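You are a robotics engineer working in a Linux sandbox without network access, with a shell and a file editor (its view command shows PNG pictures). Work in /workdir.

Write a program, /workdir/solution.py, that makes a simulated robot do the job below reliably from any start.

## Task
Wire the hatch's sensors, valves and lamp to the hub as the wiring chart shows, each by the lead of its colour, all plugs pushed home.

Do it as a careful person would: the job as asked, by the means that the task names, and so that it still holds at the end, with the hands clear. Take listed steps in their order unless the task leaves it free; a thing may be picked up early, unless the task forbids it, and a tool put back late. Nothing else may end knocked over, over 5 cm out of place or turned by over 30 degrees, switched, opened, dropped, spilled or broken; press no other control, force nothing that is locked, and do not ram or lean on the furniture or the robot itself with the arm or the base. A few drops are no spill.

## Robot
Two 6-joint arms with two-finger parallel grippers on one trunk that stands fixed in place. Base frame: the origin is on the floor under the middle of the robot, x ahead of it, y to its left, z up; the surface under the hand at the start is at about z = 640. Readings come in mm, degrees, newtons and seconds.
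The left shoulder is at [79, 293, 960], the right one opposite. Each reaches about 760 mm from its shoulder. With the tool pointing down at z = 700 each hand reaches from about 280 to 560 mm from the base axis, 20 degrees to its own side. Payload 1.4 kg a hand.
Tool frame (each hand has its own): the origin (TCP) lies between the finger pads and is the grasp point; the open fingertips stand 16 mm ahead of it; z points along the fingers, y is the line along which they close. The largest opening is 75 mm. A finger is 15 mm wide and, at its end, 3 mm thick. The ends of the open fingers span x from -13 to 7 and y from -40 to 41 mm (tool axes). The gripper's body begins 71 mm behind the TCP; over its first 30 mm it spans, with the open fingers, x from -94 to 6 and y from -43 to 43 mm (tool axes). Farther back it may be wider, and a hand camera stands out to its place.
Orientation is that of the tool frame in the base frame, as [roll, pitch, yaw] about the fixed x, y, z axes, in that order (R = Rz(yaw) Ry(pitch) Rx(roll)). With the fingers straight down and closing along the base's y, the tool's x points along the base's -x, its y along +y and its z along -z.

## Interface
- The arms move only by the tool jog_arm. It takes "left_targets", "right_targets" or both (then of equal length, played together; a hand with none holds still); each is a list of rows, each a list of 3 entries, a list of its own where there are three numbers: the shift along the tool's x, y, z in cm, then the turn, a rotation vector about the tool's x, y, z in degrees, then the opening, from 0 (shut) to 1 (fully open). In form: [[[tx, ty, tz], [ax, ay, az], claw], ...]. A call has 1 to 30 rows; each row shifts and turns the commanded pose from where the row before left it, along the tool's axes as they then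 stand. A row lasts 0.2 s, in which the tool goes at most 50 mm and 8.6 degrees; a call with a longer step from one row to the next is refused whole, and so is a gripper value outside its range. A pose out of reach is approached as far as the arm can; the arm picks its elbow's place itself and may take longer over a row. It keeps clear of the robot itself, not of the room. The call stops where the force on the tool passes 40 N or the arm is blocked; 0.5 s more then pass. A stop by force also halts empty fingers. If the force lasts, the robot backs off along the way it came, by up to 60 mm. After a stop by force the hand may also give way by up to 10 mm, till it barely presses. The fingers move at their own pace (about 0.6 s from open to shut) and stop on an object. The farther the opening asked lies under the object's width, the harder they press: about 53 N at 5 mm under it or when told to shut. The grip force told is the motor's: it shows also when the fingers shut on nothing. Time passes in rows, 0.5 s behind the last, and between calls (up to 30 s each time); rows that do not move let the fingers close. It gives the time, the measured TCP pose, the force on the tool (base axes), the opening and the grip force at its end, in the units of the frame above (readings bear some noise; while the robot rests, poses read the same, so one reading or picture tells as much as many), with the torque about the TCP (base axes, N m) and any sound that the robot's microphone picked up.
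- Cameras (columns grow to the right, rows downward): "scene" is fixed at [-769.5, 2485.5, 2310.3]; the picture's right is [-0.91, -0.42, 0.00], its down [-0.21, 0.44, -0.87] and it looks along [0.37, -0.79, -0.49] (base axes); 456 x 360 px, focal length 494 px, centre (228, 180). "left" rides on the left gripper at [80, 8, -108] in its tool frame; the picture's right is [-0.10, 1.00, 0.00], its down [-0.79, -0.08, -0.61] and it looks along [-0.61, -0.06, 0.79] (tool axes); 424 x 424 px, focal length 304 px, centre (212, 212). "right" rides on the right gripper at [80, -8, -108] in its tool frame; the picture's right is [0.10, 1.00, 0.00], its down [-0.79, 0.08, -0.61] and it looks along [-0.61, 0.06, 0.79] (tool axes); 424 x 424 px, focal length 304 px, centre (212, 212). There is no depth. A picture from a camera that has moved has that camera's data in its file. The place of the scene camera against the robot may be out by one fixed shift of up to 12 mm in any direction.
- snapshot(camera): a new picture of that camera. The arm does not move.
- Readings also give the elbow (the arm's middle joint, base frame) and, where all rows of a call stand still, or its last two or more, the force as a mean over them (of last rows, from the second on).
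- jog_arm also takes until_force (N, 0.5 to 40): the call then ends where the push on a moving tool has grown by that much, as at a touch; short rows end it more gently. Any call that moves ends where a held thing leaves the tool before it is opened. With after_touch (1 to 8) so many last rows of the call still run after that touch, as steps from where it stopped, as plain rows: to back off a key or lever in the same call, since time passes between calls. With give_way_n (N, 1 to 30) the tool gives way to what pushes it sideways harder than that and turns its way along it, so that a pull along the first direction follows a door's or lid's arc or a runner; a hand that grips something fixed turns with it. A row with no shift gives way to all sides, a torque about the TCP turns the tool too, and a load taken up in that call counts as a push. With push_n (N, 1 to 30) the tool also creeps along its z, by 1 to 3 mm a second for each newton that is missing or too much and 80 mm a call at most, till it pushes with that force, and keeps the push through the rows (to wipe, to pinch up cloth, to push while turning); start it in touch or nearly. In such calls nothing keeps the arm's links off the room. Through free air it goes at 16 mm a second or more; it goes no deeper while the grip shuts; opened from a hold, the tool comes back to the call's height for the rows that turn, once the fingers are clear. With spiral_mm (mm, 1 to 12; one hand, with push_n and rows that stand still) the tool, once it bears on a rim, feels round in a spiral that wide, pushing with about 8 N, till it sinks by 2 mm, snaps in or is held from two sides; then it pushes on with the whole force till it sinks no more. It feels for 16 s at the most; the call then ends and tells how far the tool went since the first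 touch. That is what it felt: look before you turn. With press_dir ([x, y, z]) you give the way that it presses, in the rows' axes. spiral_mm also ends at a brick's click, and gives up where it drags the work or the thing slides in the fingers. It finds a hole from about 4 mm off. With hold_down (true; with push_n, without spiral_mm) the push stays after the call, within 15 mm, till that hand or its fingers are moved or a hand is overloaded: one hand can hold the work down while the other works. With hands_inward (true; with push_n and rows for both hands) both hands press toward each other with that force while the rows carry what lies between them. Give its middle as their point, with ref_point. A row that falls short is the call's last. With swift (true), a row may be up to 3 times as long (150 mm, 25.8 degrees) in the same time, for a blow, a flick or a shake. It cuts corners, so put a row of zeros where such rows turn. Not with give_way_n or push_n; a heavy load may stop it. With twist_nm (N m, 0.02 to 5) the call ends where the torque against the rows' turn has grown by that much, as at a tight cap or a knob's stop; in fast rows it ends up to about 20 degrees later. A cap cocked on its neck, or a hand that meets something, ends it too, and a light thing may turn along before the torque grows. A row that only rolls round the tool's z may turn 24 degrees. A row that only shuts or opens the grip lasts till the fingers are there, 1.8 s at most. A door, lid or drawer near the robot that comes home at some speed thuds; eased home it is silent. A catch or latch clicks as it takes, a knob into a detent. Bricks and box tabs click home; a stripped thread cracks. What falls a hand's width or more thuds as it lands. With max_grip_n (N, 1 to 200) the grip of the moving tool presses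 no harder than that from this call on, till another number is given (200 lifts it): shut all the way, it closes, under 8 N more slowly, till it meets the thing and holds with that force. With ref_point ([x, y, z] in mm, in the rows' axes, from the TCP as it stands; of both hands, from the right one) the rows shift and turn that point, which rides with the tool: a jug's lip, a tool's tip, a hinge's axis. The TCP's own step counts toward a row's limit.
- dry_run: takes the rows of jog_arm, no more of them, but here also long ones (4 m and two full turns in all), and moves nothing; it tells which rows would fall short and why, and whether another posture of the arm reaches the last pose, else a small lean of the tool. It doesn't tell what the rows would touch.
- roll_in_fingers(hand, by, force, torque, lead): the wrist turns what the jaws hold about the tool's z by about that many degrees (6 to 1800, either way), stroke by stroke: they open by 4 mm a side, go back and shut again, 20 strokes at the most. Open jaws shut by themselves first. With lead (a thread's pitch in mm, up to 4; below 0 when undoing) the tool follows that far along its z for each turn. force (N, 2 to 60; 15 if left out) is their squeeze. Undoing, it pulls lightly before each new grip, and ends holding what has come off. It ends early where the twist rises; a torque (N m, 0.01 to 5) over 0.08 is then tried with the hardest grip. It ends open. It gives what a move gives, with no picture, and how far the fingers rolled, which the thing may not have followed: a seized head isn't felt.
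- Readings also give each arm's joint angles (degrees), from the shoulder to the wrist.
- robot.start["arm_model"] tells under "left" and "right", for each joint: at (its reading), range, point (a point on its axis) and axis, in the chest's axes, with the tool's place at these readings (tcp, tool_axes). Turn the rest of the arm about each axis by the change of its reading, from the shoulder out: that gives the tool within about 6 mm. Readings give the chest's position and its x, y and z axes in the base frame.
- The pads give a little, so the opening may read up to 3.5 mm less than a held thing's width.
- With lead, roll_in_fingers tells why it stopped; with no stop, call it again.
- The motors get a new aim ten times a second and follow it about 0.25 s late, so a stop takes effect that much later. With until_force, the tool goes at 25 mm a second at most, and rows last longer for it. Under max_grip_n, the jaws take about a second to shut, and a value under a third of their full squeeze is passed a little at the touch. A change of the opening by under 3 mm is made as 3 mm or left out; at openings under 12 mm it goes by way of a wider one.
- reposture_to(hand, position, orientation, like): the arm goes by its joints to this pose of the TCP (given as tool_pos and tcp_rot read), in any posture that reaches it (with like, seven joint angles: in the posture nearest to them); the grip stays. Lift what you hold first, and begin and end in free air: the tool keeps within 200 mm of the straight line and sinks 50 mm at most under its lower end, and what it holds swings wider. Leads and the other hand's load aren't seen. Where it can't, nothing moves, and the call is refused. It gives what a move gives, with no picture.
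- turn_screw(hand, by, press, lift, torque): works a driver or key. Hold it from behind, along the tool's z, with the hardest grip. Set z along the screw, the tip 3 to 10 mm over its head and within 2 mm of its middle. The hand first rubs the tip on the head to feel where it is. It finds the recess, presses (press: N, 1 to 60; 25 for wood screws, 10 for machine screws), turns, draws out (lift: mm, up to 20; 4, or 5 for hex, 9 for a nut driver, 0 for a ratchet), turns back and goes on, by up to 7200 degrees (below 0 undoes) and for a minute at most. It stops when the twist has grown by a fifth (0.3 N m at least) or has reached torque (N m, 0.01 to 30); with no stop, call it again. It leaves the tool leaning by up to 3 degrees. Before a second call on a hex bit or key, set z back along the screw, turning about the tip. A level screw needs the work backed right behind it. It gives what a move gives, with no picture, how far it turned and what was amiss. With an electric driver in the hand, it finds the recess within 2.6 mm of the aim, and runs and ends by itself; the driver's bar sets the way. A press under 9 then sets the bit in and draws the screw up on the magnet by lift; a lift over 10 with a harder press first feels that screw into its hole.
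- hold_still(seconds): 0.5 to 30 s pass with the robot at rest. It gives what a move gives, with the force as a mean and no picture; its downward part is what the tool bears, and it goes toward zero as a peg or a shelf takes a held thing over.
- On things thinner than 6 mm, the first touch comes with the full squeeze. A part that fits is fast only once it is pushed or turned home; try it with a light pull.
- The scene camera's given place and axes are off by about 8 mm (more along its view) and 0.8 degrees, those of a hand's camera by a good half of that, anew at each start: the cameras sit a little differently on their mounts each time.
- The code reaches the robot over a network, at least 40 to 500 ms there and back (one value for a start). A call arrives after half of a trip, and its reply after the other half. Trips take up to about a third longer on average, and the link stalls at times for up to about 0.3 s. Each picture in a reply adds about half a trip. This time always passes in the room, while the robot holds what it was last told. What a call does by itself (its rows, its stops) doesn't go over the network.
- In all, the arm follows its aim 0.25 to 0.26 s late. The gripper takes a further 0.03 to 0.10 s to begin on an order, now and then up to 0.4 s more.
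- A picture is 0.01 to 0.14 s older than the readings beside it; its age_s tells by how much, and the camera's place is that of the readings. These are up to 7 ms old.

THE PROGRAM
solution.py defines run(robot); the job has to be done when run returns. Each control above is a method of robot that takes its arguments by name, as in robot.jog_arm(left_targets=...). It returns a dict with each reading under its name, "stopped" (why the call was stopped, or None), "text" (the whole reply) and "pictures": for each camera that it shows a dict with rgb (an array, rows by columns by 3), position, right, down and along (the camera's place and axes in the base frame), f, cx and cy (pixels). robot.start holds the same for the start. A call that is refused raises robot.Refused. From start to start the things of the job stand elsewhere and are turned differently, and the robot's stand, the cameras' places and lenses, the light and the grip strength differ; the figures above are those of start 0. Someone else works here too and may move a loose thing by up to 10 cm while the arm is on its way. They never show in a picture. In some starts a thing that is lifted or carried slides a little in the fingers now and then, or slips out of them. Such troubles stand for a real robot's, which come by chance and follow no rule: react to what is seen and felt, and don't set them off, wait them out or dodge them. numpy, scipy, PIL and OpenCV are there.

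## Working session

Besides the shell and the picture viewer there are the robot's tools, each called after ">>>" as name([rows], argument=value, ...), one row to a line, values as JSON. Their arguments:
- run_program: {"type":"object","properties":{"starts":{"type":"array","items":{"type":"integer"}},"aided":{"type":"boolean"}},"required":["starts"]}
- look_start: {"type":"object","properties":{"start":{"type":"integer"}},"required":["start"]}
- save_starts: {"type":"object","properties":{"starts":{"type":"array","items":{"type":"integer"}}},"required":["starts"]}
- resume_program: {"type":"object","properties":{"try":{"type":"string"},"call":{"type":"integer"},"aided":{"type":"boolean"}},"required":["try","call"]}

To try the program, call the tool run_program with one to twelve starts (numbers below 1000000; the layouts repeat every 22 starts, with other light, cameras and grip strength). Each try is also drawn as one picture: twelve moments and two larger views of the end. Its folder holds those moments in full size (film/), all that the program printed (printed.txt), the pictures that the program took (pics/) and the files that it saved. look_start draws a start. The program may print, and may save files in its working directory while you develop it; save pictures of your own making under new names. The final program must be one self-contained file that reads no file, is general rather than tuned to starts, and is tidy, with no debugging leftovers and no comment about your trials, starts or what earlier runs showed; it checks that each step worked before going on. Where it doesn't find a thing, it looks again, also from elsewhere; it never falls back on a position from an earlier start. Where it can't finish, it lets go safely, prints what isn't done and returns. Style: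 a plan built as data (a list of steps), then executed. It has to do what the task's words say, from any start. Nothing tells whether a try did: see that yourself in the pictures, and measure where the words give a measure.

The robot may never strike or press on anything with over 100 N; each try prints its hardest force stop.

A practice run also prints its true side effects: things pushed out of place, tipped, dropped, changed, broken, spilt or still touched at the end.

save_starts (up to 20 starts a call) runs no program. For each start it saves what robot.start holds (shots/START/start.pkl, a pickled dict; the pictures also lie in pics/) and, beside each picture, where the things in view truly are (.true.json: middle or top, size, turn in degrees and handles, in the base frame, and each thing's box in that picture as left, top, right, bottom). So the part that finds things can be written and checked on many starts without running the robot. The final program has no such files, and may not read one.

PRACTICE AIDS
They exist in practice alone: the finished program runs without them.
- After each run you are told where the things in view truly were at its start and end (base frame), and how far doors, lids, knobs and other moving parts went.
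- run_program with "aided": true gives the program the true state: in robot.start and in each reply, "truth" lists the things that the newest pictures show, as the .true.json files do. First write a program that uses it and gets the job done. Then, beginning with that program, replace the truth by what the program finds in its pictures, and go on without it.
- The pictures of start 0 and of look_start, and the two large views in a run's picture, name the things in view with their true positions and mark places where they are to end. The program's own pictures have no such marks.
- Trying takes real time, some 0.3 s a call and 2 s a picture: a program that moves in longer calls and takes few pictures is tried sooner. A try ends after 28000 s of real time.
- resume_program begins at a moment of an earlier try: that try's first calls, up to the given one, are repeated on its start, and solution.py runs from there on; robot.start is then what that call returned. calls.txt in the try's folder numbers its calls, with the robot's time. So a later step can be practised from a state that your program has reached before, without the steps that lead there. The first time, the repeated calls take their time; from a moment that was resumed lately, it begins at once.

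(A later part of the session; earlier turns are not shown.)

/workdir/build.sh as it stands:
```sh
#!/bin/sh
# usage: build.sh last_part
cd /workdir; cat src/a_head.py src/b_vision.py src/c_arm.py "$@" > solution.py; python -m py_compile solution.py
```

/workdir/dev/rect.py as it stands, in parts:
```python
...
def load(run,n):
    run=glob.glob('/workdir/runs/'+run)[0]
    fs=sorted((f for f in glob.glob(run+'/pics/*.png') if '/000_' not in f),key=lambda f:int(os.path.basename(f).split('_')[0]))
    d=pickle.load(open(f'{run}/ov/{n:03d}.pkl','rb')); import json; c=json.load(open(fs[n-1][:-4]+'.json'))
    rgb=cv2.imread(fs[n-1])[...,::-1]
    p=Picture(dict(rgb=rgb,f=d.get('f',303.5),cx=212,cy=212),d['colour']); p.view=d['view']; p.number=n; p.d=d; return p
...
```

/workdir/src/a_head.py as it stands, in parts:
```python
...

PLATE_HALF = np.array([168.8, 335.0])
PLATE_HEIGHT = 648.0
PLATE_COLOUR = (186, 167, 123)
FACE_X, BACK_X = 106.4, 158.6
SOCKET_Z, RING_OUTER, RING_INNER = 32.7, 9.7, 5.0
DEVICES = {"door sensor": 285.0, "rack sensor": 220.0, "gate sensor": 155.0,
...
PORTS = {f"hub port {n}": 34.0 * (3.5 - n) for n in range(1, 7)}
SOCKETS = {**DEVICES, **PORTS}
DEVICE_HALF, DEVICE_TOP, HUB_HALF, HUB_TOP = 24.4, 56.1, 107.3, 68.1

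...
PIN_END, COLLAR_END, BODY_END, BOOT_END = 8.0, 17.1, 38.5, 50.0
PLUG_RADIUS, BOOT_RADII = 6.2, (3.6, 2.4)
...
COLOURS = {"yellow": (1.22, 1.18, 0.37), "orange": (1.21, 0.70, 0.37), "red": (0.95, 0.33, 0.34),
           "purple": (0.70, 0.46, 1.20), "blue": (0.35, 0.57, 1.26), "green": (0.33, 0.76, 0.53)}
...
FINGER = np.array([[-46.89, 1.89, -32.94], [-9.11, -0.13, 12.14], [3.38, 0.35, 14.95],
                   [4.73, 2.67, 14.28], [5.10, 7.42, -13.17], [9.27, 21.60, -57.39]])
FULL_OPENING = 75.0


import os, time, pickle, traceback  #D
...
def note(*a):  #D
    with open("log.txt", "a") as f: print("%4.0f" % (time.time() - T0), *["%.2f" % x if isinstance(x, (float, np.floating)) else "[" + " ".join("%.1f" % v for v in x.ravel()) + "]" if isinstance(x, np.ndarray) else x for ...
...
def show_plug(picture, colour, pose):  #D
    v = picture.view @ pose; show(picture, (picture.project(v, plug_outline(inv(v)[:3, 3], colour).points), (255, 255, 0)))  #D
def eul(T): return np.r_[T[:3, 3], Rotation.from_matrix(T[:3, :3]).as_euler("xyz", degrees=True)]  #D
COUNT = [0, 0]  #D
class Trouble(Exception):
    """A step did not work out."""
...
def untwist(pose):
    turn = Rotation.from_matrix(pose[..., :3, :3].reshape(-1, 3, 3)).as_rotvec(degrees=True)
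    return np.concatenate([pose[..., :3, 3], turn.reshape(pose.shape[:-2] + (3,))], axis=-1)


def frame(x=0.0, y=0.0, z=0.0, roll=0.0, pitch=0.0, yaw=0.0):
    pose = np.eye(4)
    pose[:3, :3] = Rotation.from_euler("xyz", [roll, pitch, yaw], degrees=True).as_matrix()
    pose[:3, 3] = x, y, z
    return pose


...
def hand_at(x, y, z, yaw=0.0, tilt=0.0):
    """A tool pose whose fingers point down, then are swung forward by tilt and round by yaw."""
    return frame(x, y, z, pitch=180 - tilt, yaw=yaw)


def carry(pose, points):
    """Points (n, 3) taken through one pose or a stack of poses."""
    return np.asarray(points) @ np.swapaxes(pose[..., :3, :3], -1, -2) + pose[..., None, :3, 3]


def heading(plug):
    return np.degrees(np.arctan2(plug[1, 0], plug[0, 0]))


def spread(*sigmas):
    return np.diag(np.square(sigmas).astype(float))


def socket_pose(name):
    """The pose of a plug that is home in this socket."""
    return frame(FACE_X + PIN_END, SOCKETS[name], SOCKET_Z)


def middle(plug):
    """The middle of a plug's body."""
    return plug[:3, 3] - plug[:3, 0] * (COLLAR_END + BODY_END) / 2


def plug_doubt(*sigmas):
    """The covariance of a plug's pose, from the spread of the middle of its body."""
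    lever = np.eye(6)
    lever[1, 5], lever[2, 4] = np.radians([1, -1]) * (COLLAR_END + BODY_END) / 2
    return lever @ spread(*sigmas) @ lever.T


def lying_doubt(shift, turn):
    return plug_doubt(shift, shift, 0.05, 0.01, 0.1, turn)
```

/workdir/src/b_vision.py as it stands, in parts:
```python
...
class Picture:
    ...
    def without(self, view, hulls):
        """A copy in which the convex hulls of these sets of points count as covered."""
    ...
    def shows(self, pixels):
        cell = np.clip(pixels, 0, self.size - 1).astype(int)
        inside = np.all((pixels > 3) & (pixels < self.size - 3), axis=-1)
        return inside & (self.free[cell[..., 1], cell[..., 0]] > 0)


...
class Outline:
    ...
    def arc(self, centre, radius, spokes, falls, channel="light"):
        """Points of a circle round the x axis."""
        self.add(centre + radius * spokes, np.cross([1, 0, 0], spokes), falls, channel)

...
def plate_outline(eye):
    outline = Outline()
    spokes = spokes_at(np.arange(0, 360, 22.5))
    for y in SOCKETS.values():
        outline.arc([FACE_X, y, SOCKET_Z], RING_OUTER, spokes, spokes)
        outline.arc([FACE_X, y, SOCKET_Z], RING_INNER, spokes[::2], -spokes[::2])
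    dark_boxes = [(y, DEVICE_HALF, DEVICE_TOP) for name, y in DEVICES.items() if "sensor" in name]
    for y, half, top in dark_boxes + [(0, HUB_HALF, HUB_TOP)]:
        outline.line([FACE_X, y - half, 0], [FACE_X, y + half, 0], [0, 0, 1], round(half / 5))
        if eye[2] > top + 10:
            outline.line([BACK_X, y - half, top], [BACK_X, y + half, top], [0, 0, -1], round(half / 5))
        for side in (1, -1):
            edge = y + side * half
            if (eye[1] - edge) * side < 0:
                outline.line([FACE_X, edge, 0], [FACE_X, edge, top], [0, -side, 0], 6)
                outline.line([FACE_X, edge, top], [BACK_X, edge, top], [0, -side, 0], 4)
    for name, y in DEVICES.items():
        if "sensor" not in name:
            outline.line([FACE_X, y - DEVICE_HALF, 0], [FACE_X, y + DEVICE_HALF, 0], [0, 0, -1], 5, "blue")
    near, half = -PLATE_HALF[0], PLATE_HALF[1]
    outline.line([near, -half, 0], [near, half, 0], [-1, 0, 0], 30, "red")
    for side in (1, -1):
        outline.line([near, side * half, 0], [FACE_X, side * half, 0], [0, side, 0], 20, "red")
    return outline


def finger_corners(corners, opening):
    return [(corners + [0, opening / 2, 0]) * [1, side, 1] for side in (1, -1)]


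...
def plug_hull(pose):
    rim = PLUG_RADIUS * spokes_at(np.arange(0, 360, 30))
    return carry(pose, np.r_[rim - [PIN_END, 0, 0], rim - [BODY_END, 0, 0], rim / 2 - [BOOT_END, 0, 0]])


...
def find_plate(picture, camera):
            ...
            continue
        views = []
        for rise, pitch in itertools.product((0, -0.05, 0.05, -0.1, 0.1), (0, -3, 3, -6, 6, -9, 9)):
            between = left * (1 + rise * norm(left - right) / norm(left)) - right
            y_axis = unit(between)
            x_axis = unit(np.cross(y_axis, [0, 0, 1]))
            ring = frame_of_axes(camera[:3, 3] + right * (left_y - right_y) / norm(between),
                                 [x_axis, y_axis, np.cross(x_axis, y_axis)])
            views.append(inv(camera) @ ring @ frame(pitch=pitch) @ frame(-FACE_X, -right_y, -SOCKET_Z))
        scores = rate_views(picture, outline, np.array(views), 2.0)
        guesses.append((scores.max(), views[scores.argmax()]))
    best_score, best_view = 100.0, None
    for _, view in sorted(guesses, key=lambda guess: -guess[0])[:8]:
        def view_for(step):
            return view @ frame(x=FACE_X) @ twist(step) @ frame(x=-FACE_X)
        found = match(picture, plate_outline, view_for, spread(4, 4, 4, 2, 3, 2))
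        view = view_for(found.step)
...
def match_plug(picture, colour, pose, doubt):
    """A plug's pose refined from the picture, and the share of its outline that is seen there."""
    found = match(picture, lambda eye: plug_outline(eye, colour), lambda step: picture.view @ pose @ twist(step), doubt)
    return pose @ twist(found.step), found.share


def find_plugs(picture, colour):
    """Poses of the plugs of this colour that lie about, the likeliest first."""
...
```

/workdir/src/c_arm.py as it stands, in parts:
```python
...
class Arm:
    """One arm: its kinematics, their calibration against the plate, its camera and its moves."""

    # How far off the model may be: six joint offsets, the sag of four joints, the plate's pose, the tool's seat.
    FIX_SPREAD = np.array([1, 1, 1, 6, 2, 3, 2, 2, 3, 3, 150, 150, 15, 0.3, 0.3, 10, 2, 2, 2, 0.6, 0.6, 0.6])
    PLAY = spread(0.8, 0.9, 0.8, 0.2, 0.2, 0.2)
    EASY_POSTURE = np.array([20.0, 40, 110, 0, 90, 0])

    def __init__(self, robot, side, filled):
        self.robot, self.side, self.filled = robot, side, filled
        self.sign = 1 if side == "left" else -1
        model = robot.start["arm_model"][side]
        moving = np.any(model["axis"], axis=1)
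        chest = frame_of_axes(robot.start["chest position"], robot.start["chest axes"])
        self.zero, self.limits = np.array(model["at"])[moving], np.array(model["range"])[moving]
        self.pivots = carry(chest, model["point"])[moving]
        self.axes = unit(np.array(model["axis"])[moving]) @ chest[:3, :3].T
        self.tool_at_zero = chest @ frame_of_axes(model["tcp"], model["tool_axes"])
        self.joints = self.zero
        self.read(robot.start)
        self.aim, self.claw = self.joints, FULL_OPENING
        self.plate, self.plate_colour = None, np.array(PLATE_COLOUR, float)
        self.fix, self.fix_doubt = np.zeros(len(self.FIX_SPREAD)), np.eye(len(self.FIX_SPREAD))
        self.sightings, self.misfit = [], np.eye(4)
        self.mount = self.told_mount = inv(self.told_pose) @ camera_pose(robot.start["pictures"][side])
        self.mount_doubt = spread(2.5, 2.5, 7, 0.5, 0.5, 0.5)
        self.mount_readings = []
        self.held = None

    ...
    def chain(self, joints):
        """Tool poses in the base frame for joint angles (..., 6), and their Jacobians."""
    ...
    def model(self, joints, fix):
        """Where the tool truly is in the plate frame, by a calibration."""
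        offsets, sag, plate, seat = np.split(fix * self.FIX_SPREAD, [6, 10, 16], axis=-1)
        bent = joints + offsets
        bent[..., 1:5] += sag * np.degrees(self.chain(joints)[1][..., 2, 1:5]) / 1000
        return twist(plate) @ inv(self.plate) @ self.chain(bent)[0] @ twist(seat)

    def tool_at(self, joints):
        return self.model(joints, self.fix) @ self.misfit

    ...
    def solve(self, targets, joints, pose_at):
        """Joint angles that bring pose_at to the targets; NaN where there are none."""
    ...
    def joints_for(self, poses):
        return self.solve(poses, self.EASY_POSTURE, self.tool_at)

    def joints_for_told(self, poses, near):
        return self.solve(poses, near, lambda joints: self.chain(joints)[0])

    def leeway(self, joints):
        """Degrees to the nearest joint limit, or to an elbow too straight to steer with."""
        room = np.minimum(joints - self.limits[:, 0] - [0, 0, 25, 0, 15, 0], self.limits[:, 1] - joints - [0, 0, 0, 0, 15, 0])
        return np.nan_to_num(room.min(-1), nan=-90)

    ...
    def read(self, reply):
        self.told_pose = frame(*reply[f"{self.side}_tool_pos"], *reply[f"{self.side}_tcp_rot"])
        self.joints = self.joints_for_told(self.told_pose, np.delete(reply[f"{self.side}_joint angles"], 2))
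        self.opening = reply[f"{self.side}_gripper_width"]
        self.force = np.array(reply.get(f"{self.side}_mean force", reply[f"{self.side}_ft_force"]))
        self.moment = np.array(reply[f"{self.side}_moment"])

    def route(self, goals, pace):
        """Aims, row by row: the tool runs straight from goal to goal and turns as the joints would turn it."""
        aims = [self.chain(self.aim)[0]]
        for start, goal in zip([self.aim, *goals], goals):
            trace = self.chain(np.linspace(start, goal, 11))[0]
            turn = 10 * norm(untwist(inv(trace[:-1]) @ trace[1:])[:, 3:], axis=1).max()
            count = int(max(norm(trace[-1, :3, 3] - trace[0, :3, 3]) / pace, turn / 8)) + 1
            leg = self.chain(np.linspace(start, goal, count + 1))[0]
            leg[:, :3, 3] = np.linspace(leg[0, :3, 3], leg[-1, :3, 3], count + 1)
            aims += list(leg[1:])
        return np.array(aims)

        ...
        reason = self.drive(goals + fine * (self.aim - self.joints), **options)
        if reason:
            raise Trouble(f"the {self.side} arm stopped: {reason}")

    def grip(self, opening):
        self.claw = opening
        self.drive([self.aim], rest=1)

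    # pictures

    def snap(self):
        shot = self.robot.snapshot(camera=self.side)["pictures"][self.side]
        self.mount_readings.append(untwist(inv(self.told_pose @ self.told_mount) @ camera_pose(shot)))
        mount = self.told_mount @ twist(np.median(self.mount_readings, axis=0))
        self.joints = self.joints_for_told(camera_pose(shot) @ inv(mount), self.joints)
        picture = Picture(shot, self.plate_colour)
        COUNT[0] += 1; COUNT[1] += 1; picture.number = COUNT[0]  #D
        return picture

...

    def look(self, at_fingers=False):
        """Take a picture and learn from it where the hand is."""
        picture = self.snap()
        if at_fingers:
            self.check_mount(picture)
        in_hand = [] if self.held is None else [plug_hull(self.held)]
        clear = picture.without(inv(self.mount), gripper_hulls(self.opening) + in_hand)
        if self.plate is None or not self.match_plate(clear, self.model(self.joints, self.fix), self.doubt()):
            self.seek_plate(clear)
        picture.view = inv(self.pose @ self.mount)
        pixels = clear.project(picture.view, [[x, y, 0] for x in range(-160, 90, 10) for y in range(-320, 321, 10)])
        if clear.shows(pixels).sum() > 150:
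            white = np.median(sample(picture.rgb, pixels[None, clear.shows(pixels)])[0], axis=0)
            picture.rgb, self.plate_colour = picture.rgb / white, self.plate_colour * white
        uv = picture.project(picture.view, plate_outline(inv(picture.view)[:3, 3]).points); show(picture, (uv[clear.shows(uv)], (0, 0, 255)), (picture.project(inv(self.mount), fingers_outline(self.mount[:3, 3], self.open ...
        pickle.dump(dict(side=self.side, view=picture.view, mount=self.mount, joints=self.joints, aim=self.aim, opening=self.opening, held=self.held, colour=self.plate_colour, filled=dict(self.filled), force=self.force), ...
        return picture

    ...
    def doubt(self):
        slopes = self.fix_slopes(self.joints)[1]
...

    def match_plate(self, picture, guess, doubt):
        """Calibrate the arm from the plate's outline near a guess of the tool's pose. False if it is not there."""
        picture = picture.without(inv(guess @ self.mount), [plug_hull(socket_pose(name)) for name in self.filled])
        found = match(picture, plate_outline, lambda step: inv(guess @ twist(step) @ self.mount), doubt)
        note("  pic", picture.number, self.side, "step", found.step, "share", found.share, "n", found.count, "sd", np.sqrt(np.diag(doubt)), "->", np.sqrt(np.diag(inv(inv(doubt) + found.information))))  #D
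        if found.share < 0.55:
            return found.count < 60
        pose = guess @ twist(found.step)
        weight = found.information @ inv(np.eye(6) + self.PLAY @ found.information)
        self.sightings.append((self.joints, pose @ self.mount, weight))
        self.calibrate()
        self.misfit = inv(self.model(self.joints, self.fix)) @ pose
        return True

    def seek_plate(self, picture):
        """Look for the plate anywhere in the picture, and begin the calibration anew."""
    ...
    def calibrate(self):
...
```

```bash
cd /workdir; python - <<'E'
s=open('src/a_head.py').read()
s=s.replace("PLATE_HALF = np.array([168.8, 335.0])","PLATE_HALF = np.array([169.8, 335.0])")
s=s.replace("FACE_X, BACK_X = 106.4, 158.6\nSOCKET_Z, RING_OUTER, RING_INNER = 32.7, 9.7, 5.0","RING_X, FACE_X, HOME_X, BACK_X = 105.1, 106.4, 114.0, 158.3\nSOCKET_Z, RING_OUTER, RING_INNER = 33.5, 9.7, 4.9")
s=s.replace("24.4, 56.1, 107.3, 68.1","24.4, 56.7, 107.4, 68.7")
s=s.replace("frame(FACE_X + PIN_END, SOCKETS[name], SOCKET_Z)","frame(HOME_X, SOCKETS[name], SOCKET_Z)")
open('src/a_head.py','w').write(s)
s=open('src/b_vision.py').read()
s=s.replace("outline.arc([FACE_X, y, SOCKET_Z]","outline.arc([RING_X, y, SOCKET_Z]").replace("frame(-FACE_X, -right_y, -SOCKET_Z)","frame(-RING_X, -right_y, -SOCKET_Z)")
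open('src/b_vision.py','w').write(s)

s=open('src/c_arm.py').read()
s=s.replace('''    def __init__(self, robot, side, filled):
        self.robot, self.side, self.filled = robot, side, filled
''','''    # Degrees by which each joint gives under one newton metre.
    SOFTNESS = np.array([0.2, 0.2, 0.18, 5.0, 5.0, 5.0])

    def __init__(self, robot, side, arms, filled):
        self.robot, self.side, self.arms, self.filled = robot, side, arms, filled
''').replace('''0, 90, 0])

    # Degrees''','''0, 90, 0])
    # Degrees''')
i=s.index("    def route(self"); j=s.index("    # pictures")
s=s[:i]+'''    def route(self, goals, pace, turn_pace=8):
        """Aims, row by row: the tool runs straight from goal to goal and turns as the joints would turn it."""
        aims = [self.chain(self.aim)[0]]
        for start, goal in zip([self.aim, *goals], goals):
            trace = self.chain(np.linspace(start, goal, 11))[0]
            turn = 10 * norm(untwist(inv(trace[:-1]) @ trace[1:])[:, 3:], axis=1).max()
            count = int(max(norm(trace[-1, :3, 3] - trace[0, :3, 3]) / pace, turn / turn_pace)) + 1
            leg = self.chain(np.linspace(start, goal, count + 1))[0]
            leg[:, :3, 3] = np.linspace(leg[0, :3, 3], leg[-1, :3, 3], count + 1)
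            aims += list(leg[1:])
        return np.array(aims)

    def rows(self, aims):
        return [[list(step[:3] / 10), list(step[3:]), self.claw / FULL_OPENING]
                for step in untwist(inv(aims[:-1]) @ aims[1:])]

    def drive(self, goals, pace=40, rest=2):
        """Go through these joint angles. Gives the reason if the move ends early."""
        aims = self.route(goals, pace)
        rows = self.rows(np.concatenate([aims] + [aims[-1:]] * rest))
        for first in range(0, len(rows), MOST_ROWS):
            reply = self.robot.jog_arm(**{f"{self.side}_targets": rows[first:first + MOST_ROWS]})
            for arm in self.arms:
                arm.read(reply)
            COUNT[1] += 1; note("   jog", COUNT[1], self.side, len(rows), "t", reply["time_s"], "at", eul(self.pose @ frame(pitch=180)), "q", self.joints, "lag", 10 * (goals[-1] - self.joints), "F", self.force, "w", self.opening, reply[self.side + "_grasp_force"], reply["stopped"] or "", {k: v for k, v in reply.items() if not k.startswith(("left_", "right_", "chest", "head", "left joints", "right joints", "stops so")) and k not in ("stopped", "text", "time_s", "pictures", "truth", "arm_model")} or "")  #D
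            if reply["stopped"] or "out of reach" in reply["text"]:
                self.aim = self.joints
                return reply["stopped"] or "out of reach"
        self.aim = goals[-1]
        return None

    def go(self, *goals, **options):
        reason = self.drive(goals, **options)
        if reason:
            raise Trouble(f"the {self.side} arm stopped: {reason}")

    def goals_for(self, *poses):
        goals = self.joints_for(np.array(poses))
        if self.leeway(goals).min() < -8:
            raise Trouble(f"the {self.side} arm cannot reach that far")
        return goals

    def move(self, *poses, fine=False, **options):
        """Take the tool through these poses. A fine move allows for the way that the joints trail their aim."""
        self.go(*self.goals_for(*poses) + fine * (self.aim - self.joints), **options)

    def can_follow(self, *poses):
        """Whether the tool can go through these poses without the robot being in its own way."""
        goals = self.joints_for(np.array(poses))
        if self.leeway(goals).min() < -8:
            return False
        rows = self.rows(self.route(goals, 150, 30))[:MOST_ROWS]
        text = self.robot.dry_run(**{f"{self.side}_targets": rows})["text"]
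        COUNT[1] += 1  #D
        if "short" in text: note("dry", self.side, text[:200])  #D
        return "short" not in text

    def steered(self, joints, place):
        """These joint angles, changed in shoulder and elbow alone, so that the held plug's tip gets to a place.

        The wrist sticks too much for small corrections.
        """
        for _ in range(3):
            tips = (self.tool_at(joints + 0.01 * np.eye(4, 6, -1)) @ self.held)[:, :3, 3]
            joints = joints + np.r_[np.linalg.solve((tips[1:] - tips[0]).T / 0.01, place - tips[0]), 0, 0, 0]
        return joints

    def lead_for(self, joints, force):
        """How far the aim has to lie beyond these joint angles for the held plug to press along x with this force."""
        pose, jacobian = self.chain(joints)
        push = force * (pose @ inv(self.tool_at(joints)))[:3, 0]
        lever = pose[:3, :3] @ self.held[:3, 3]
        return self.SOFTNESS * (jacobian.T @ np.r_[np.degrees(push), np.cross(lever, push)]) / 1000

    def grip(self, opening):
        self.claw = opening
        self.drive([self.aim], rest=1)

'''+s[j:]
s=s.replace('''        self.moment = np.array(reply[f"{self.side}_moment"])
''','''        self.heard = reply.get("heard", "")
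        if reply["stopped"]:
            self.aim = self.joints
''')
s=s.replace('''    def look(self, at_fingers=False):
        """Take a picture and learn from it where the hand is."""''','''    def look(self, at_fingers=False, strained=False):
        """Take a picture and learn from it where the hand is. A strained arm is bent and unfit to be calibrated."""''')
s=s.replace('''        if self.plate is None or not self.match_plate(clear, self.model(self.joints, self.fix), self.doubt()):
            self.seek_plate(clear)
''','''        if strained:
            self.match_plate(clear, self.model(self.joints, self.fix), self.STRAIN, learn=False)
        elif self.plate is None or not self.match_plate(clear, self.model(self.joints, self.fix), self.doubt()):
            self.seek_plate(clear)
''')
s=s.replace("    EASY_POSTURE =","    STRAIN = spread(4, 2, 4, 0.5, 0.8, 0.5)\n    EASY_POSTURE =")
s=s.replace("def match_plate(self, picture, guess, doubt):","def match_plate(self, picture, guess, doubt, learn=True):")
s=s.replace('''        weight = found.information @ inv(np.eye(6) + self.PLAY @ found.information)
        self.sightings.append((self.joints, pose @ self.mount, weight))
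        self.calibrate()
''','''        if learn:
            weight = found.information @ inv(np.eye(6) + self.PLAY @ found.information)
            self.sightings.append((self.joints, pose @ self.mount, weight))
            self.calibrate()
''')
s=s.replace(', "sd", np.sqrt(np.diag(doubt)), "->", np.sqrt(np.diag(inv(inv(doubt) + found.information))))',')')
open('src/c_arm.py','w').write(s)
s=open('src/a_head.py').read()
s=s.replace("FULL_OPENING = 75.0\n","FULL_OPENING = 75.0\nMOST_ROWS = 30\n")
open('src/a_head.py','w').write(s)
E
cat > src/d_job.py <<'E'


# ---------------------------------------------------------------- the job

TRAVEL_Z = 115.0
PICK_OPENING, RELEASE_OPENING = 28.0, 24.0
GRIP_SPOT = frame(x=-30)
# The tool's pose against the grip spot: leaning back for plugging in, upright for only shifting a plug.
LEANING, UPRIGHT = hand_at(-5, 0, 9.7, tilt=30), hand_at(-3.3, 0, 9.5)

Grasp = namedtuple("Grasp", "cost arm plug turn hold")


def hand_for(plug, turn, hold):
    return plug @ GRIP_SPOT @ frame(yaw=turn) @ hold


def raised(pose, height):
    return frame(z=height) @ pose


def aloft(pose):
    return raised(pose, max(TRAVEL_Z - pose[2, 3], 0))


def hand_points(opening):
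    """Points all over the fingers, the gripper's body and the camera, in the tool frame."""
    fingers = [np.linspace(start, end, 8) for corners in finger_corners(FINGER, opening)
               for start, end in zip(corners, corners[1:])]
    body = itertools.product(np.linspace(-94, 9, 6), np.linspace(-50, 50, 6), (-66, -100))
    camera = itertools.product((62, 87, 112), (-32, 0, 32), (-92, -135))
    return np.concatenate([*fingers, list(body), list(camera)])


class Job:
    def __init__(self, robot):
        self.filled, self.arms = {}, []
        self.arms += [Arm(robot, side, self.arms, self.filled) for side in ("left", "right")]
        self.loose = {colour: [] for colour in COLOURS}
        self.chart = {"door sensor": ("yellow", "hub port 2"), "rack sensor": ("green", "hub port 4"), "gate sensor": ("orange", "hub port 1"),
                      "bolt valve": ("blue", "hub port 6"), "gate valve": ("purple", "hub port 3"), "signal lamp": ("red", "hub port 5")}

    # getting about

    def park(self, arm):
        place = hand_at(300, arm.sign * 420, 900)
        if norm((arm.told_pose - place)[:3, 3]) > 40:
            arm.go(*arm.goals_for(aloft(arm.pose)), arm.joints_for_told(place, arm.EASY_POSTURE), rest=0)

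    def make_room(self, arm):
        for other in self.arms:
            if other is not arm:
                self.park(other)

    def is_clear(self, hand):
        """Whether a hand in this pose, and on its way down to it, keeps off the devices and their plugs."""
        x, y, z = carry(hand, hand_points(PICK_OPENING)).T
        top = np.select([np.abs(y) < HUB_HALF + 5, y > 0, x < FACE_X + 12], [HUB_TOP, DEVICE_TOP, DEVICE_TOP], 86)
        touching = (x > BACK_X + 15) | (x > FACE_X - 3) & (np.abs(y) < 315) & (z < top + 4)
        for name in self.filled:
            touching |= (x > HOME_X - BOOT_END - 3) & (np.abs(y - SOCKETS[name]) < 8) & (z < SOCKET_Z + 9)
        return not touching.any()

    # looking about

    def survey(self, arm):
        """Calibrate an arm from a few views of the plate."""
        self.note_plugs(arm.look(at_fingers=True))
        y = np.clip(carry(arm.pose @ inv(arm.told_pose), [[400, arm.sign * 230, 800]])[0, 1], -280, 280)
        for pose, claw in ((hand_at(-70, y, 200, 0, -15), FULL_OPENING), (hand_at(-80, y, 130, 0, -15), 40)):
            arm.claw = claw
            arm.move(pose)
            self.note_plugs(arm.look(at_fingers=True))
        arm.claw = PICK_OPENING
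        for pose in (hand_at(0, y, 100, -25 * np.sign(y), 30), hand_at(0, y, 80, 25 * np.sign(y), 20)):
            arm.move(pose)
            arm.look()
        note("fix", arm.fix * arm.FIX_SPREAD)  #D
        self.park(arm)

    def note_plugs(self, picture):
        """Bring the list of loose plugs up to date with what this picture shows."""
        for colour, known in self.loose.items():
            taken = [plug_hull(socket_pose(name)) for name in self.filled if self.filled[name] == colour]
            if len(taken) == 2:
                continue
            seen = find_plugs(picture.without(picture.view, taken), colour)
            for plug in seen: show_plug(picture, colour, plug)  #D
            unseen = [plug for plug in known if all(norm(middle(plug) - middle(other)) > 150 for other in seen)]
            self.loose[colour] = (seen + unseen)[:2 - len(taken)]

    def search(self, colour, near):
        """Look over the plate, beginning near this y, till a loose plug of this colour shows."""
        views = [hand_at(-50, y, 200, 0, -10) for y in sorted((-220, 0, 220), key=lambda y: abs(y - near))]
        views += [hand_at(x, y, 130, yaw, tilt) for x, yaw, tilt in ((40, 20, 0), (-70, -20, -20))
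                  for y in sorted(range(-300, 301, 120), key=lambda y: abs(y - near))]
        for view in views:
            arm = self.handiest(view)
            if arm.can_follow(aloft(arm.pose), view):
                arm.move(aloft(arm.pose), view)
                self.note_plugs(arm.look())
                if self.loose[colour]:
                    return
        raise Trouble(f"no loose {colour} plug is to be seen")

    def handiest(self, pose):
        """The arm that best reaches this pose, with the other out of its way."""
        arm = max(self.arms, key=lambda arm: np.nan_to_num(arm.joints_for(pose)[2]))
        self.make_room(arm)
        return arm

    # choosing

    def grasps(self, arm, plug, hold, turns):
        """The ways in which this arm can take a plug. The fingers turn one that lies askew between them."""
        hands = np.array([hand_for(plug, turn, hold) for turn in turns])
        rooms = arm.leeway(arm.joints_for(np.array([hands, raised(hands, 100)]))).min(0)
        return [Grasp(((turn + 90) % 180 - 90) ** 2 / 30 + max(10 - room, 0), arm, plug, turn, hold)
                for turn, hand, room in zip(turns, hands, rooms) if room > 2 and self.is_clear(hand)]

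    def can_do(self, grasp, place):
        """Whether the arm can take the plug like this and bring it to that place."""
        hand, end = hand_for(grasp.plug, grasp.turn, grasp.hold), hand_for(place, 180 * round(grasp.turn / 180), grasp.hold)
        self.make_room(grasp.arm)
        return grasp.arm.can_follow(aloft(grasp.arm.pose), aloft(hand), hand, aloft(hand), aloft(end), end)

    def socket_room(self, arm, socket):
        return arm.leeway(arm.joints_for(hand_for(socket_pose(socket), 0, LEANING)))

    def choose_direct(self, colour, sockets):
        """The best grasp by which a loose plug gets straight to one of the sockets, and that socket."""
        options = []
        for arm, plug in itertools.product(self.arms, self.loose[colour]):
            grasps = self.grasps(arm, plug, LEANING, range(-30, 31, 5))
            for socket in sockets:
                room = self.socket_room(arm, socket)
                crossed = any((plug[1, 3] - other[1, 3]) * (SOCKETS[socket] - SOCKETS[name]) < 0
                              for other in self.loose[colour] for name in sockets)
                extra = max(20 - room, 0) + 100 * crossed + 10 * (socket in PORTS)
                options += [(grasp.cost + extra, grasp, socket) for grasp in grasps if room > 5]
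        for cost, grasp, socket in sorted(options, key=lambda option: option[0]):
            if self.can_do(grasp, socket_pose(socket)):
                note("CHOSE", colour, socket, grasp.arm.side, eul(grasp.plug), "turn", grasp.turn, "cost", cost)  #D
                return grasp, socket
        return None

    def choose_relay(self, colour, sockets):
        """A grasp for a loose plug, and a place from where an arm can then take it to one of the sockets."""
        grasps = []
        for arm, plug in itertools.product(self.arms, self.loose[colour]):
            grasps += self.grasps(arm, plug, LEANING, range(-30, 31, 15))
            grasps += self.grasps(arm, plug, UPRIGHT, [turn + flip for turn in range(-30, 31, 15) for flip in (0, 180)])
        places = np.array([frame(x, y, PLUG_RADIUS, yaw=yaw) @ inv(GRIP_SPOT) for x in range(-90, 41, 18)
                           for y in range(-280, 281, 20) for yaw in range(-60, 61, 30)])
        hands = hand_for(places, 0, LEANING)
        takers = {name: max(self.arms, key=lambda arm: self.socket_room(arm, name)) for name in sockets}
        rooms = {arm: arm.leeway(arm.joints_for(hands)) for arm in set(takers.values())}
        options = []
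        for grasp in sorted(grasps, key=lambda grasp: grasp.cost)[:6]:
            socket = min(sockets, key=lambda name: abs(SOCKETS[name] - grasp.plug[1, 3]))
            ends = hand_for(places, 180 * round(grasp.turn / 180), grasp.hold)
            reach = grasp.arm.leeway(grasp.arm.joints_for(ends))
            way = untwist(inv(grasp.plug) @ places)
            costs = grasp.cost + 3 * np.maximum(30 - rooms[takers[socket]], 0) + norm(way[:, :2], axis=1) / 10 + np.abs(way[:, 5]) / 10
            options += [(costs[n], grasp, places[n]) for n in np.argsort(costs + 1000 * (reach < 3))[:20]
                        if reach[n] >= 3 and self.is_clear(ends[n]) and self.is_clear(hands[n])]
        for cost, grasp, place in sorted(options, key=lambda option: option[0])[:30]:
            if self.can_do(grasp, place):
                note("RELAY", colour, grasp.arm.side, eul(grasp.plug), "turn", grasp.turn, grasp.hold is LEANING, "to", eul(place), "cost", cost)  #D
                return grasp, place
        raise Trouble(f"no hand can get at the {colour} plug")

    # handling a plug

    def pick(self, colour, grasp):
        arm, plug = grasp.arm, grasp.plug
        hand = hand_for(plug, grasp.turn, grasp.hold)
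        arm.claw = PICK_OPENING
        arm.move(aloft(arm.pose), aloft(hand), raised(hand, 50))
        self.loose[colour] = [other for other in self.loose[colour] if other is not plug]
        self.note_plugs(arm.look())
        there = [other for other in self.loose[colour] if np.abs(untwist(inv(plug) @ other)).max() < 8]
        if not there:
            if all(norm(middle(other) - middle(plug)) > 150 for other in self.loose[colour]):
                self.loose[colour] = []
                self.search(colour, plug[1, 3])
            return False
        plug = there[0]
        self.loose[colour] = [other for other in self.loose[colour] if other is not plug]
        for height, pace in ((14, 20), (0, 8)):
            hand[:2, 3] = (plug @ GRIP_SPOT)[:2, 3] + (hand - hand @ inv(grasp.hold))[:2, 3]
            arm.move(raised(hand, height), fine=True, pace=pace)
            picture = arm.look()
            plug, share = match_plug(picture, colour, plug, lying_doubt(2, 3))
            show_plug(picture, colour, plug); note("plug", eul(plug), share, "hand", eul(inv(plug @ GRIP_SPOT) @ arm.pose @ inv(grasp.hold)))  #D
            if share < 0.45:
                raise Trouble(f"the {colour} plug is not between the fingers")
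        spot = grasp.hold @ inv(arm.pose) @ plug @ GRIP_SPOT
        arm.grip(0)
        if abs(arm.opening - 11.3) > 1.7:
            raise Trouble(f"the fingers did not close on the {colour} plug alone")
        arm.held = inv(grasp.hold) @ frame(spot[0, 3], 0, spot[2, 3], yaw=180 * round(grasp.turn / 180)) @ inv(GRIP_SPOT)
        arm.grasped = arm.held
        return True

    def check_held(self, arm, colour, strained=False):
        """Look how the plug sits in the fingers. Gives its pose."""
        picture = arm.look(strained=strained)
        if arm.opening < 8:
            raise Trouble(f"the {colour} plug slipped out of the fingers")
        plug, share = match_plug(picture, colour, arm.pose @ arm.grasped, plug_doubt(0.7, 0.5, 0.5, 0.01, 0.6, 0.6))
        slid, slid_share = match_plug(picture, colour, arm.pose @ arm.grasped, plug_doubt(3, 0.7, 3, 0.01, 6, 1.5))
        note("held", eul(GRIP_SPOT @ LEANING @ inv(arm.pose) @ plug), share, "wide", eul(inv(plug) @ slid), slid_share)  #D
        if slid_share > share + 0.15:
            plug, share, arm.grasped = slid, slid_share, inv(arm.pose) @ slid
            note("SLID")  #D
        show_plug(picture, colour, plug)  #D
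        if share < 0.4:
            raise Trouble(f"the {colour} plug does not sit right in the fingers")
        arm.held = inv(arm.pose) @ plug
        return plug

    def line_up(self, arm, colour, home, way=()):
        """Bring the held plug's tip to the socket's mouth. Gives how far the joints trail their aim there."""
        for _ in range(4):
            final = arm.goals_for(home @ frame(x=-6) @ inv(arm.held))[0]
            arm.go(*way, *(arm.steered(final, home[:3, 3] - [gap, 0, 0]) for gap in (42, 30)), pace=30)
            way = ()
            for gap in (20, 13, None):
                miss = untwist(inv(home) @ self.check_held(arm, colour))
                note("miss", miss)  #D
                trail = (arm.aim - arm.joints) * [1, 1, 1, 0, 0, 0]
                if norm(untwist(inv(home) @ arm.tool_at(arm.steered(arm.joints, home[:3, 3] - [6, 0, 0])) @ arm.held)[4:]) > 3:
                    break
                if gap:
                    arm.go(arm.steered(arm.joints, home[:3, 3] - [gap, 0, 0]) + trail, pace=4)
                elif norm(miss[1:3]) < 1.5:
                    return trail
        raise Trouble(f"the {colour} plug does not line up with its socket")

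    def insert(self, arm, colour, socket):
        home = socket_pose(socket)
        way = arm.goals_for(aloft(arm.pose), aloft(home @ frame(x=-60) @ inv(arm.held)))
        for offset in ((0, 0), (0, 1), (0, -1)):
            aimed = home @ frame(0, *offset)
            trail = self.line_up(arm, colour, aimed, way)
            way = ()
            mouth, deep = (arm.steered(arm.joints, aimed[:3, 3] - [gap, 0, 0]) + trail for gap in (7, 3))
            arm.go(mouth, pace=3, rest=0)
            arm.go(mouth + arm.lead_for(mouth, 8), pace=10)
            miss = untwist(inv(home) @ self.check_held(arm, colour, strained=True))
            note("ENTRY", miss)  #D
            if miss[0] > -7.5:
                arm.drive([deep + arm.lead_for(deep, 19)], pace=12)
                note("PUSH", arm.heard, arm.force)  #D
            arm.go(deep, pace=25)
            miss = untwist(inv(home) @ self.check_held(arm, colour, strained=True))
            note("AFTER", miss)  #D
            if miss[0] > -2.8:
                break
        else:
            raise Trouble(f"the {colour} plug does not go into {socket}")
        self.filled[socket] = colour
        self.let_go(arm, RELEASE_OPENING)
        if not self.is_home(arm.look(), socket):
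            del self.filled[socket]
            raise Trouble(f"the {colour} plug did not stay in {socket}")

    def is_home(self, picture, socket):
        home = socket_pose(socket)
        plug, share = match_plug(picture, self.filled[socket], home, plug_doubt(3, 0.3, 0.3, 0.01, 0.5, 0.5))
        show_plug(picture, self.filled[socket], plug); note("SEATED", socket, eul(inv(home) @ plug), share)  #D
        return share > 0.5 and plug[0, 3] > HOME_X - 2.5

    def let_go(self, arm, opening):
        arm.grip(opening)
        arm.held = None
        arm.move(raised(arm.pose, 45), pace=15)

    def put_down(self, arm, colour, place):
        hand = place @ inv(arm.held)
        arm.move(aloft(arm.pose), aloft(hand), raised(hand, 15), pace=30)
        arm.move(raised(hand, 2), fine=True, pace=8)
        self.let_go(arm, PICK_OPENING)
        self.note_plugs(arm.look())

    def recover(self, colour):
        """Get the hands empty and up, after something has gone wrong."""
        for arm in self.arms:
            if arm.held is not None and arm.opening > 8:
                plug = arm.pose @ arm.held
                if plug[0, 3] > FACE_X - 15:
                    arm.move(frame(x=-25) @ arm.pose, pace=10)
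                self.put_down(arm, colour, frame(min(plug[0, 3], 40), plug[1, 3], PLUG_RADIUS, yaw=heading(plug)))
            elif arm.claw == 0:
                self.let_go(arm, PICK_OPENING)

    def wire(self, device):
        """Plug the ends of a device's lead into the device and its port of the hub."""
        colour, port = self.chart[device]
        for _ in range(14):
            sockets = [name for name in (device, port) if name not in self.filled]
            if not sockets:
                return
            try:
                if not self.loose[colour]:
                    self.search(colour, SOCKETS[sockets[0]])
                direct = self.choose_direct(colour, sockets)
                grasp, goal = direct or self.choose_relay(colour, sockets)
                if self.pick(colour, grasp):
                    (self.insert if direct else self.put_down)(grasp.arm, colour, goal)
            except Trouble as trouble:
                note("TROUBLE", trouble)  #D
                self.recover(colour)


def run(robot):
    job = Job(robot)
    try:  #D
        for arm in job.arms:
            job.survey(arm)
        for device in ("gate sensor", "gate valve", "door sensor", "bolt valve", "signal lamp", "rack sensor"):
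            job.wire(device)
            for y in (110,): a = job.handiest(hand_at(-60, 0, 300, 0, -10)); a.move(aloft(a.pose), hand_at(-60, 0, 300, 0, -10)); note("OVERVIEW", a.look().number)  #D
        for arm in job.arms:
            job.park(arm)
    except Exception:  #D
        note(traceback.format_exc())  #D
    print(len(job.filled), "plugged")
E
./build.sh src/d_job.py; cat > dev/fake.py <<'E'
import pickle,sys,os
os.makedirs('/tmp/fk',exist_ok=True); os.chdir('/tmp/fk')
exec(open('/workdir/solution.py').read())
for s in sys.argv[1:]:
    class R:
        start=pickle.load(open(f'/workdir/shots/{s}/start.pkl','rb'))
        def snapshot(s,camera): return {'pictures':s.start['pictures']}
        def jog_arm(s,**k): return s.start
        def dry_run(s,**k): return {'text':''}
    if os.path.exists('log.txt'): os.remove('log.txt')
    j=Job(R())
    for a in j.arms: j.note_plugs(a.look(True))
    for d,(c,p) in j.chart.items():
        t=time.time(); o=j.choose_direct(c,[d]) or j.choose_relay(c,[d]); note('took',time.time()-t)
    a.held=inv(GRIP_SPOT@LEANING); q=a.goals_for(socket_pose('gate valve')@inv(a.held))[0]; print(q,a.steered(q,np.array([90,-220,33.5])),a.lead_for(q,19))
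    print(''.join(l for l in open('log.txt') if 'jog' not in l))
E
python dev/fake.py 5
```

```text
[-12.8  54.2  98.2  -1.1  84.8 -11.2] [-13.5  51.5 103.1  -1.1  84.8 -11.2] [  0.4  -1.0  -1.4 -22.3  -3.2  -0.0]
   0 mount left [-3.4 2.2 -5.9 -0.3 -0.1 -0.0] 0.93 [-3.4 2.2 -5.9 -0.3 -0.1 -0.0]
   1 seek plate True
   1   pic 1 left step [0.0 -0.0 0.1 -0.0 -0.0 -0.0] share 0.95 n 265
   1 mount right [0.9 6.1 4.1 -0.8 -0.2 -0.2] 0.90 [0.9 6.1 4.1 -0.8 -0.2 -0.2]
   3 seek plate True
   3   pic 2 right step [-0.1 0.0 0.0 0.0 0.0 -0.0] share 0.97 n 340
   3 CHOSE yellow door sensor left [-36.0 234.3 6.2 -0.0 0.0 89.4] turn -20 cost 19.67
   3 took 0.13
   3 CHOSE green rack sensor right [-143.5 -235.8 6.2 0.0 -0.0 -90.7] turn 0 cost 2.47
   3 took 0.09
   3 CHOSE orange gate sensor right [35.7 234.9 6.2 -0.0 0.0 89.7] turn 0 cost 0.00
   3 took 0.11
   3 CHOSE blue bolt valve right [-72.0 -235.6 6.2 0.0 -0.0 -91.0] turn 0 cost 0.00
   3 took 0.12
   4 CHOSE purple gate valve right [0.9 306.5 6.2 -0.0 0.0 88.2] turn 0 cost 0.00
   4 took 0.13
   4 CHOSE red signal lamp right [-107.4 -305.3 6.2 -0.0 0.0 -90.3] turn 0 cost 0.00
   4 took 0.12
```

```bash
cd /workdir; sed -i 's/lead_for(mouth, 8)/lead_for(mouth, 7.5)/; s/lead_for(deep, 19)/lead_for(deep, 16.5)/' src/d_job.py
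python - <<'E'
s=open('/workdir/src/c_arm.py').read()
s=s.replace('''        shot = self.robot.snapshot(camera=self.side)["pictures"][self.side]
''','''        reply = self.robot.snapshot(camera=self.side)
        shot = reply["pictures"][self.side]
        self.truth = reply.get("truth")  #D
''').replace("force=self.force)","force=self.force, truth=self.truth, f=picture.focal)")
open('/workdir/src/c_arm.py','w').write(s)
E
./build.sh src/d_job.py
```

```text
(no output)
```

>>> run_program(starts=[1,8,5,9], aided=true)

```text
start 1: the program ran to its end; ended at 394 s after 224 calls; force stops 0; side effects: none; picture: runs/007_start1/film.png
truly, at the start (base frame, mm): yellow lead middle [372.0, -66.0, 650.0]; yellow plug middle [381.0, 180.0, 654.0], turned 178.0 degrees; yellow plug middle [362.0, -313.0, 654.0], turned -179.0 degrees; green lead middle [267.0, 8.0, 650.0]; green plug middle [276.0, 254.0, 654.0], turned 179.0 degrees; green plug middle [257.0, -239.0, 654.0], turned 179.0 degrees; orange lead middle [444.0, -69.0, 650.0]; orange plug middle [453.0, 177.0, 654.0], turned 178.0 degrees; orange plug middle [434.0, -316.0, 654.0], turned -179.0 degrees; blue lead middle [339.0, 5.0, 650.0]; blue plug middle [348.0, 251.0, 654.0], turned -178.0 degrees; blue plug middle [329.0, -242.0, 654.0], turned 180.0 degrees; purple lead middle [411.0, 2.0, 650.0]; purple plug middle [420.0, 249.0, 654.0], turned 178.0 degrees; purple plug middle [401.0, -245.0, 654.0], turned -179.0 degrees; red lead middle [300.0, -64.0, 650.0]
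truly, at the end (base frame, mm): yellow lead middle [352.0, -64.0, 650.0]; yellow plug middle [380.0, 179.0, 654.0], turned 168.0 degrees; yellow plug middle [362.0, -309.0, 654.0], turned 1.0 degrees; green lead middle [267.0, 8.0, 650.0]; green plug middle [276.0, 254.0, 654.0], turned 179.0 degrees; green plug middle [257.0, -239.0, 654.0], turned 179.0 degrees; orange lead middle [344.0, 74.0, 659.0]; orange plug middle [506.0, 118.0, 682.0], turned -87.0 degrees; orange plug middle [430.0, 52.0, 655.0], turned -81.0 degrees; blue lead middle [334.0, 5.0, 650.0]; blue plug middle [348.0, 251.0, 654.0], turned 178.0 degrees; blue plug middle [329.0, -242.0, 654.0], turned -3.0 degrees; purple lead middle [411.0, 2.0, 650.0]; purple plug middle [420.0, 249.0, 654.0], turned 178.0 degrees; purple plug middle [401.0, -245.0, 654.0], turned -177.0 degrees; red lead middle [300.0, -64.0, 650.0]
1 plugged

start 8: the program ran to its end; ended at 294 s after 222 calls; force stops 0; side effects: none; picture: runs/007_start8/film.png
truly, at the start (base frame, mm): yellow lead middle [365.0, -51.0, 650.0]; yellow plug middle [365.0, 196.0, 654.0], turned -180.0 degrees; yellow plug middle [364.0, -297.0, 654.0], turned -177.0 degrees; green lead middle [257.0, 20.0, 650.0]; green plug middle [257.0, 266.0, 654.0], turned -179.0 degrees; green plug middle [256.0, -227.0, 654.0], turned -179.0 degrees; orange lead middle [437.0, -51.0, 650.0]; orange plug middle [437.0, 196.0, 654.0], turned -180.0 degrees; orange plug middle [436.0, -298.0, 654.0], turned -177.0 degrees; blue lead middle [329.0, 19.0, 650.0]; blue plug middle [329.0, 266.0, 654.0], turned -176.0 degrees; blue plug middle [328.0, -227.0, 654.0], turned -178.0 degrees; purple lead middle [401.0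, 19.0, 650.0]; purple plug middle [401.0, 266.0, 654.0], turned -180.0 degrees; purple plug middle [400.0, -228.0, 654.0], turned -177.0 degrees; red lead middle [293.0, -51.0, 650.0]
truly, at the end (base frame, mm): yellow lead middle [365.0, -51.0, 650.0]; yellow plug middle [365.0, 196.0, 654.0], turned -180.0 degrees; yellow plug middle [364.0, -298.0, 654.0], turned -178.0 degrees; green lead middle [257.0, 20.0, 650.0]; green plug middle [257.0, 266.0, 654.0], turned -179.0 degrees; green plug middle [256.0, -227.0, 654.0], turned -179.0 degrees; orange lead middle [403.0, -36.0, 657.0]; orange plug middle [491.0, 139.0, 682.0], turned 132.0 degrees; orange plug middle [432.0, -273.0, 654.0], turned -170.0 degrees; blue lead middle [329.0, 19.0, 650.0]; blue plug middle [329.0, 266.0, 654.0], turned -170.0 degrees; blue plug middle [328.0, -227.0, 654.0], turned -178.0 degrees; purple lead middle [401.0, 19.0, 650.0]; purple plug middle [401.0, 266.0, 654.0], turned -180.0 degrees; purple plug middle [400.0, -228.0, 654.0], turned -40.0 degrees; red lead middle [293.0, -51.0, 650.0]
1 plugged

start 5: the program ran to its end; ended at 248 s after 191 calls; force stops 0; side effects: none; picture: runs/007_start5/film.png
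truly, at the start (base frame, mm): yellow lead middle [414.0, -219.0, 650.0]; yellow plug middle [420.0, 27.0, 654.0], turned 179.0 degrees; yellow plug middle [406.0, -466.0, 654.0], turned -179.0 degrees; green lead middle [308.0, -146.0, 650.0]; green plug middle [314.0, 100.0, 654.0], turned 179.0 degrees; green plug middle [300.0, -393.0, 654.0], turned 180.0 degrees; orange lead middle [486.0, -221.0, 650.0]; orange plug middle [492.0, 25.0, 654.0], turned 179.0 degrees; orange plug middle [478.0, -468.0, 654.0], turned -179.0 degrees; blue lead middle [380.0, -148.0, 650.0]; blue plug middle [386.0, 98.0, 654.0], turned -178.0 degrees; blue plug middle [372.0, -395.0, 654.0], turned -179.0 degrees; purple lead middle [451.0, -150.0, 650.0]; purple plug middle [458.0, 96.0, 654.0], turned 179.0 degrees; purple plug middle [444.0, -397.0, 654.0], turned -179.0 degrees; red lead middle [342.0, -217.0, 650.0]
truly, at the end (base frame, mm): yellow lead middle [391.0, -216.0, 650.0]; yellow plug middle [418.0, 26.0, 654.0], turned 165.0 degrees; yellow plug middle [407.0, -461.0, 654.0], turned 2.0 degrees; green lead middle [308.0, -146.0, 650.0]; green plug middle [314.0, 100.0, 654.0], turned 179.0 degrees; orange lead middle [422.0, -92.0, 662.0]; orange plug middle [545.0, -33.0, 682.0], turned 78.0 degrees; orange plug middle [543.0, -103.0, 682.0], turned -95.0 degrees; blue lead middle [374.0, -148.0, 650.0]; blue plug middle [386.0, 98.0, 654.0], turned 179.0 degrees; blue plug middle [373.0, -395.0, 654.0], turned -2.0 degrees; purple lead middle [451.0, -150.0, 650.0]; purple plug middle [458.0, 96.0, 654.0], turned 179.0 degrees; purple plug middle [444.0, -397.0, 654.0], turned -177.0 degrees; red lead middle [338.0, -217.0, 650.0]; red plug middle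 [347.0, 29.0, 654.0], turned -5.0 degrees
2 plugged

start 9: the program ran to its end; ended at 223 s after 143 calls; force stops 0; side effects: none; picture: runs/007_start9/film.png
truly, at the start (base frame, mm): yellow lead middle [399.0, 81.0, 650.0]; yellow plug middle [383.0, 327.0, 654.0], turned -176.0 degrees; yellow plug middle [414.0, -166.0, 654.0], turned -174.0 degrees; green lead middle [287.0, 144.0, 650.0]; green plug middle [302.0, -103.0, 654.0], turned -175.0 degrees; orange lead middle [471.0, 85.0, 650.0]; orange plug middle [455.0, 331.0, 654.0], turned -176.0 degrees; orange plug middle [486.0, -161.0, 654.0], turned -174.0 degrees; blue lead middle [359.0, 148.0, 650.0]; blue plug middle [343.0, 394.0, 654.0], turned -173.0 degrees; blue plug middle [374.0, -98.0, 654.0], turned -174.0 degrees; purple lead middle [431.0, 153.0, 650.0]; purple plug middle [415.0, 399.0, 654.0], turned -176.0 degrees; purple plug middle [446.0, -94.0, 654.0], turned -174.0 degrees; red lead middle [327.0, 76.0, 650.0]; red plug middle [311.0, 322.0, 654.0], turned 3.0 degrees
truly, at the end (base frame, mm): yellow lead middle [378.0, 82.0, 650.0]; yellow plug middle [414.0, -161.0, 654.0], turned 7.0 degrees; green lead middle [287.0, 144.0, 650.0]; green plug middle [302.0, -103.0, 654.0], turned -175.0 degrees; orange lead middle [392.0, 216.0, 662.0]; orange plug middle [513.0, 278.0, 682.0], turned 90.0 degrees; orange plug middle [518.0, 208.0, 681.0], turned -90.0 degrees; blue lead middle [355.0, 148.0, 650.0]; blue plug middle [374.0, -98.0, 654.0], turned 3.0 degrees; purple lead middle [430.0, 153.0, 650.0]; red lead middle [317.0, 76.0, 651.0]; red plug middle [340.0, -170.0, 654.0], turned -177.0 degrees; hatch wiring plate middle [433.0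, 118.0, 686.0], turned -86.0 degrees
2 plugged
```

```bash
cd /workdir; for s in 8 ; do grep -E "CHOSE|RELAY|TROUBLE|ENTRY|PUSH|SEATED|SLID|Error|dry|OVERV" runs/007_start$s/log.txt | cut -c1-170; done
```

```text
  39 CHOSE orange gate sensor left [34.3 235.9 6.2 -0.0 -0.0 90.5] turn -5 cost 3.31
  51 CHOSE orange gate sensor left [35.5 235.9 6.2 0.0 -0.0 89.7] turn -5 cost 2.34
 102 ENTRY [-7.1 -0.3 0.7 0.2 0.6 0.3]
 109 PUSH snap [-16.0 2.2 -5.3]
 121 SEATED gate sensor [0.4 -0.0 0.2 -0.0 -0.2 0.5] 1.00
 143 CHOSE orange hub port 1 right [36.0 -280.3 6.2 0.0 0.0 -79.9] turn 0 cost 10.00
 173 CHOSE orange hub port 1 right [36.6 -280.7 6.2 -0.0 -0.0 -79.9] turn 0 cost 10.00
 202 CHOSE orange hub port 1 right [36.5 -280.5 6.2 0.0 -0.0 -80.0] turn 0 cost 10.00
 213 CHOSE orange hub port 1 right [35.6 -280.1 6.2 -0.0 0.0 -80.6] turn 0 cost 10.00
 224 CHOSE orange hub port 1 right [35.8 -280.2 6.2 -0.0 0.0 -80.2] turn 0 cost 10.00
 236 CHOSE orange hub port 1 right [35.6 -280.0 6.2 -0.0 0.0 -80.3] turn 0 cost 10.00
 264 CHOSE orange hub port 1 right [36.4 -280.5 6.2 -0.0 0.0 -80.0] turn 0 cost 10.00
 292 CHOSE orange hub port 1 right [36.5 -280.5 6.2 0.0 -0.0 -80.0] turn 0 cost 10.00
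 304 CHOSE orange hub port 1 right [35.6 -280.2 6.2 -0.0 0.0 -80.7] turn 0 cost 10.00
 332 CHOSE orange hub port 1 right [36.5 -280.5 6.2 0.0 -0.0 -80.1] turn 0 cost 10.00
 359 CHOSE orange hub port 1 right [36.6 -280.5 6.2 -0.0 -0.0 -80.0] turn 0 cost 10.00
 387 CHOSE orange hub port 1 right [36.5 -280.5 6.2 -0.0 -0.0 -80.0] turn 0 cost 10.00
    for y in (110,): a = job.handiest(hand_at(-60, 0, 300, 0, -10)); a.move(aloft(a.pose), hand_at(-60, 0, 300, 0, -10)); note("OVERVIEW", a.look().number)  #D
```

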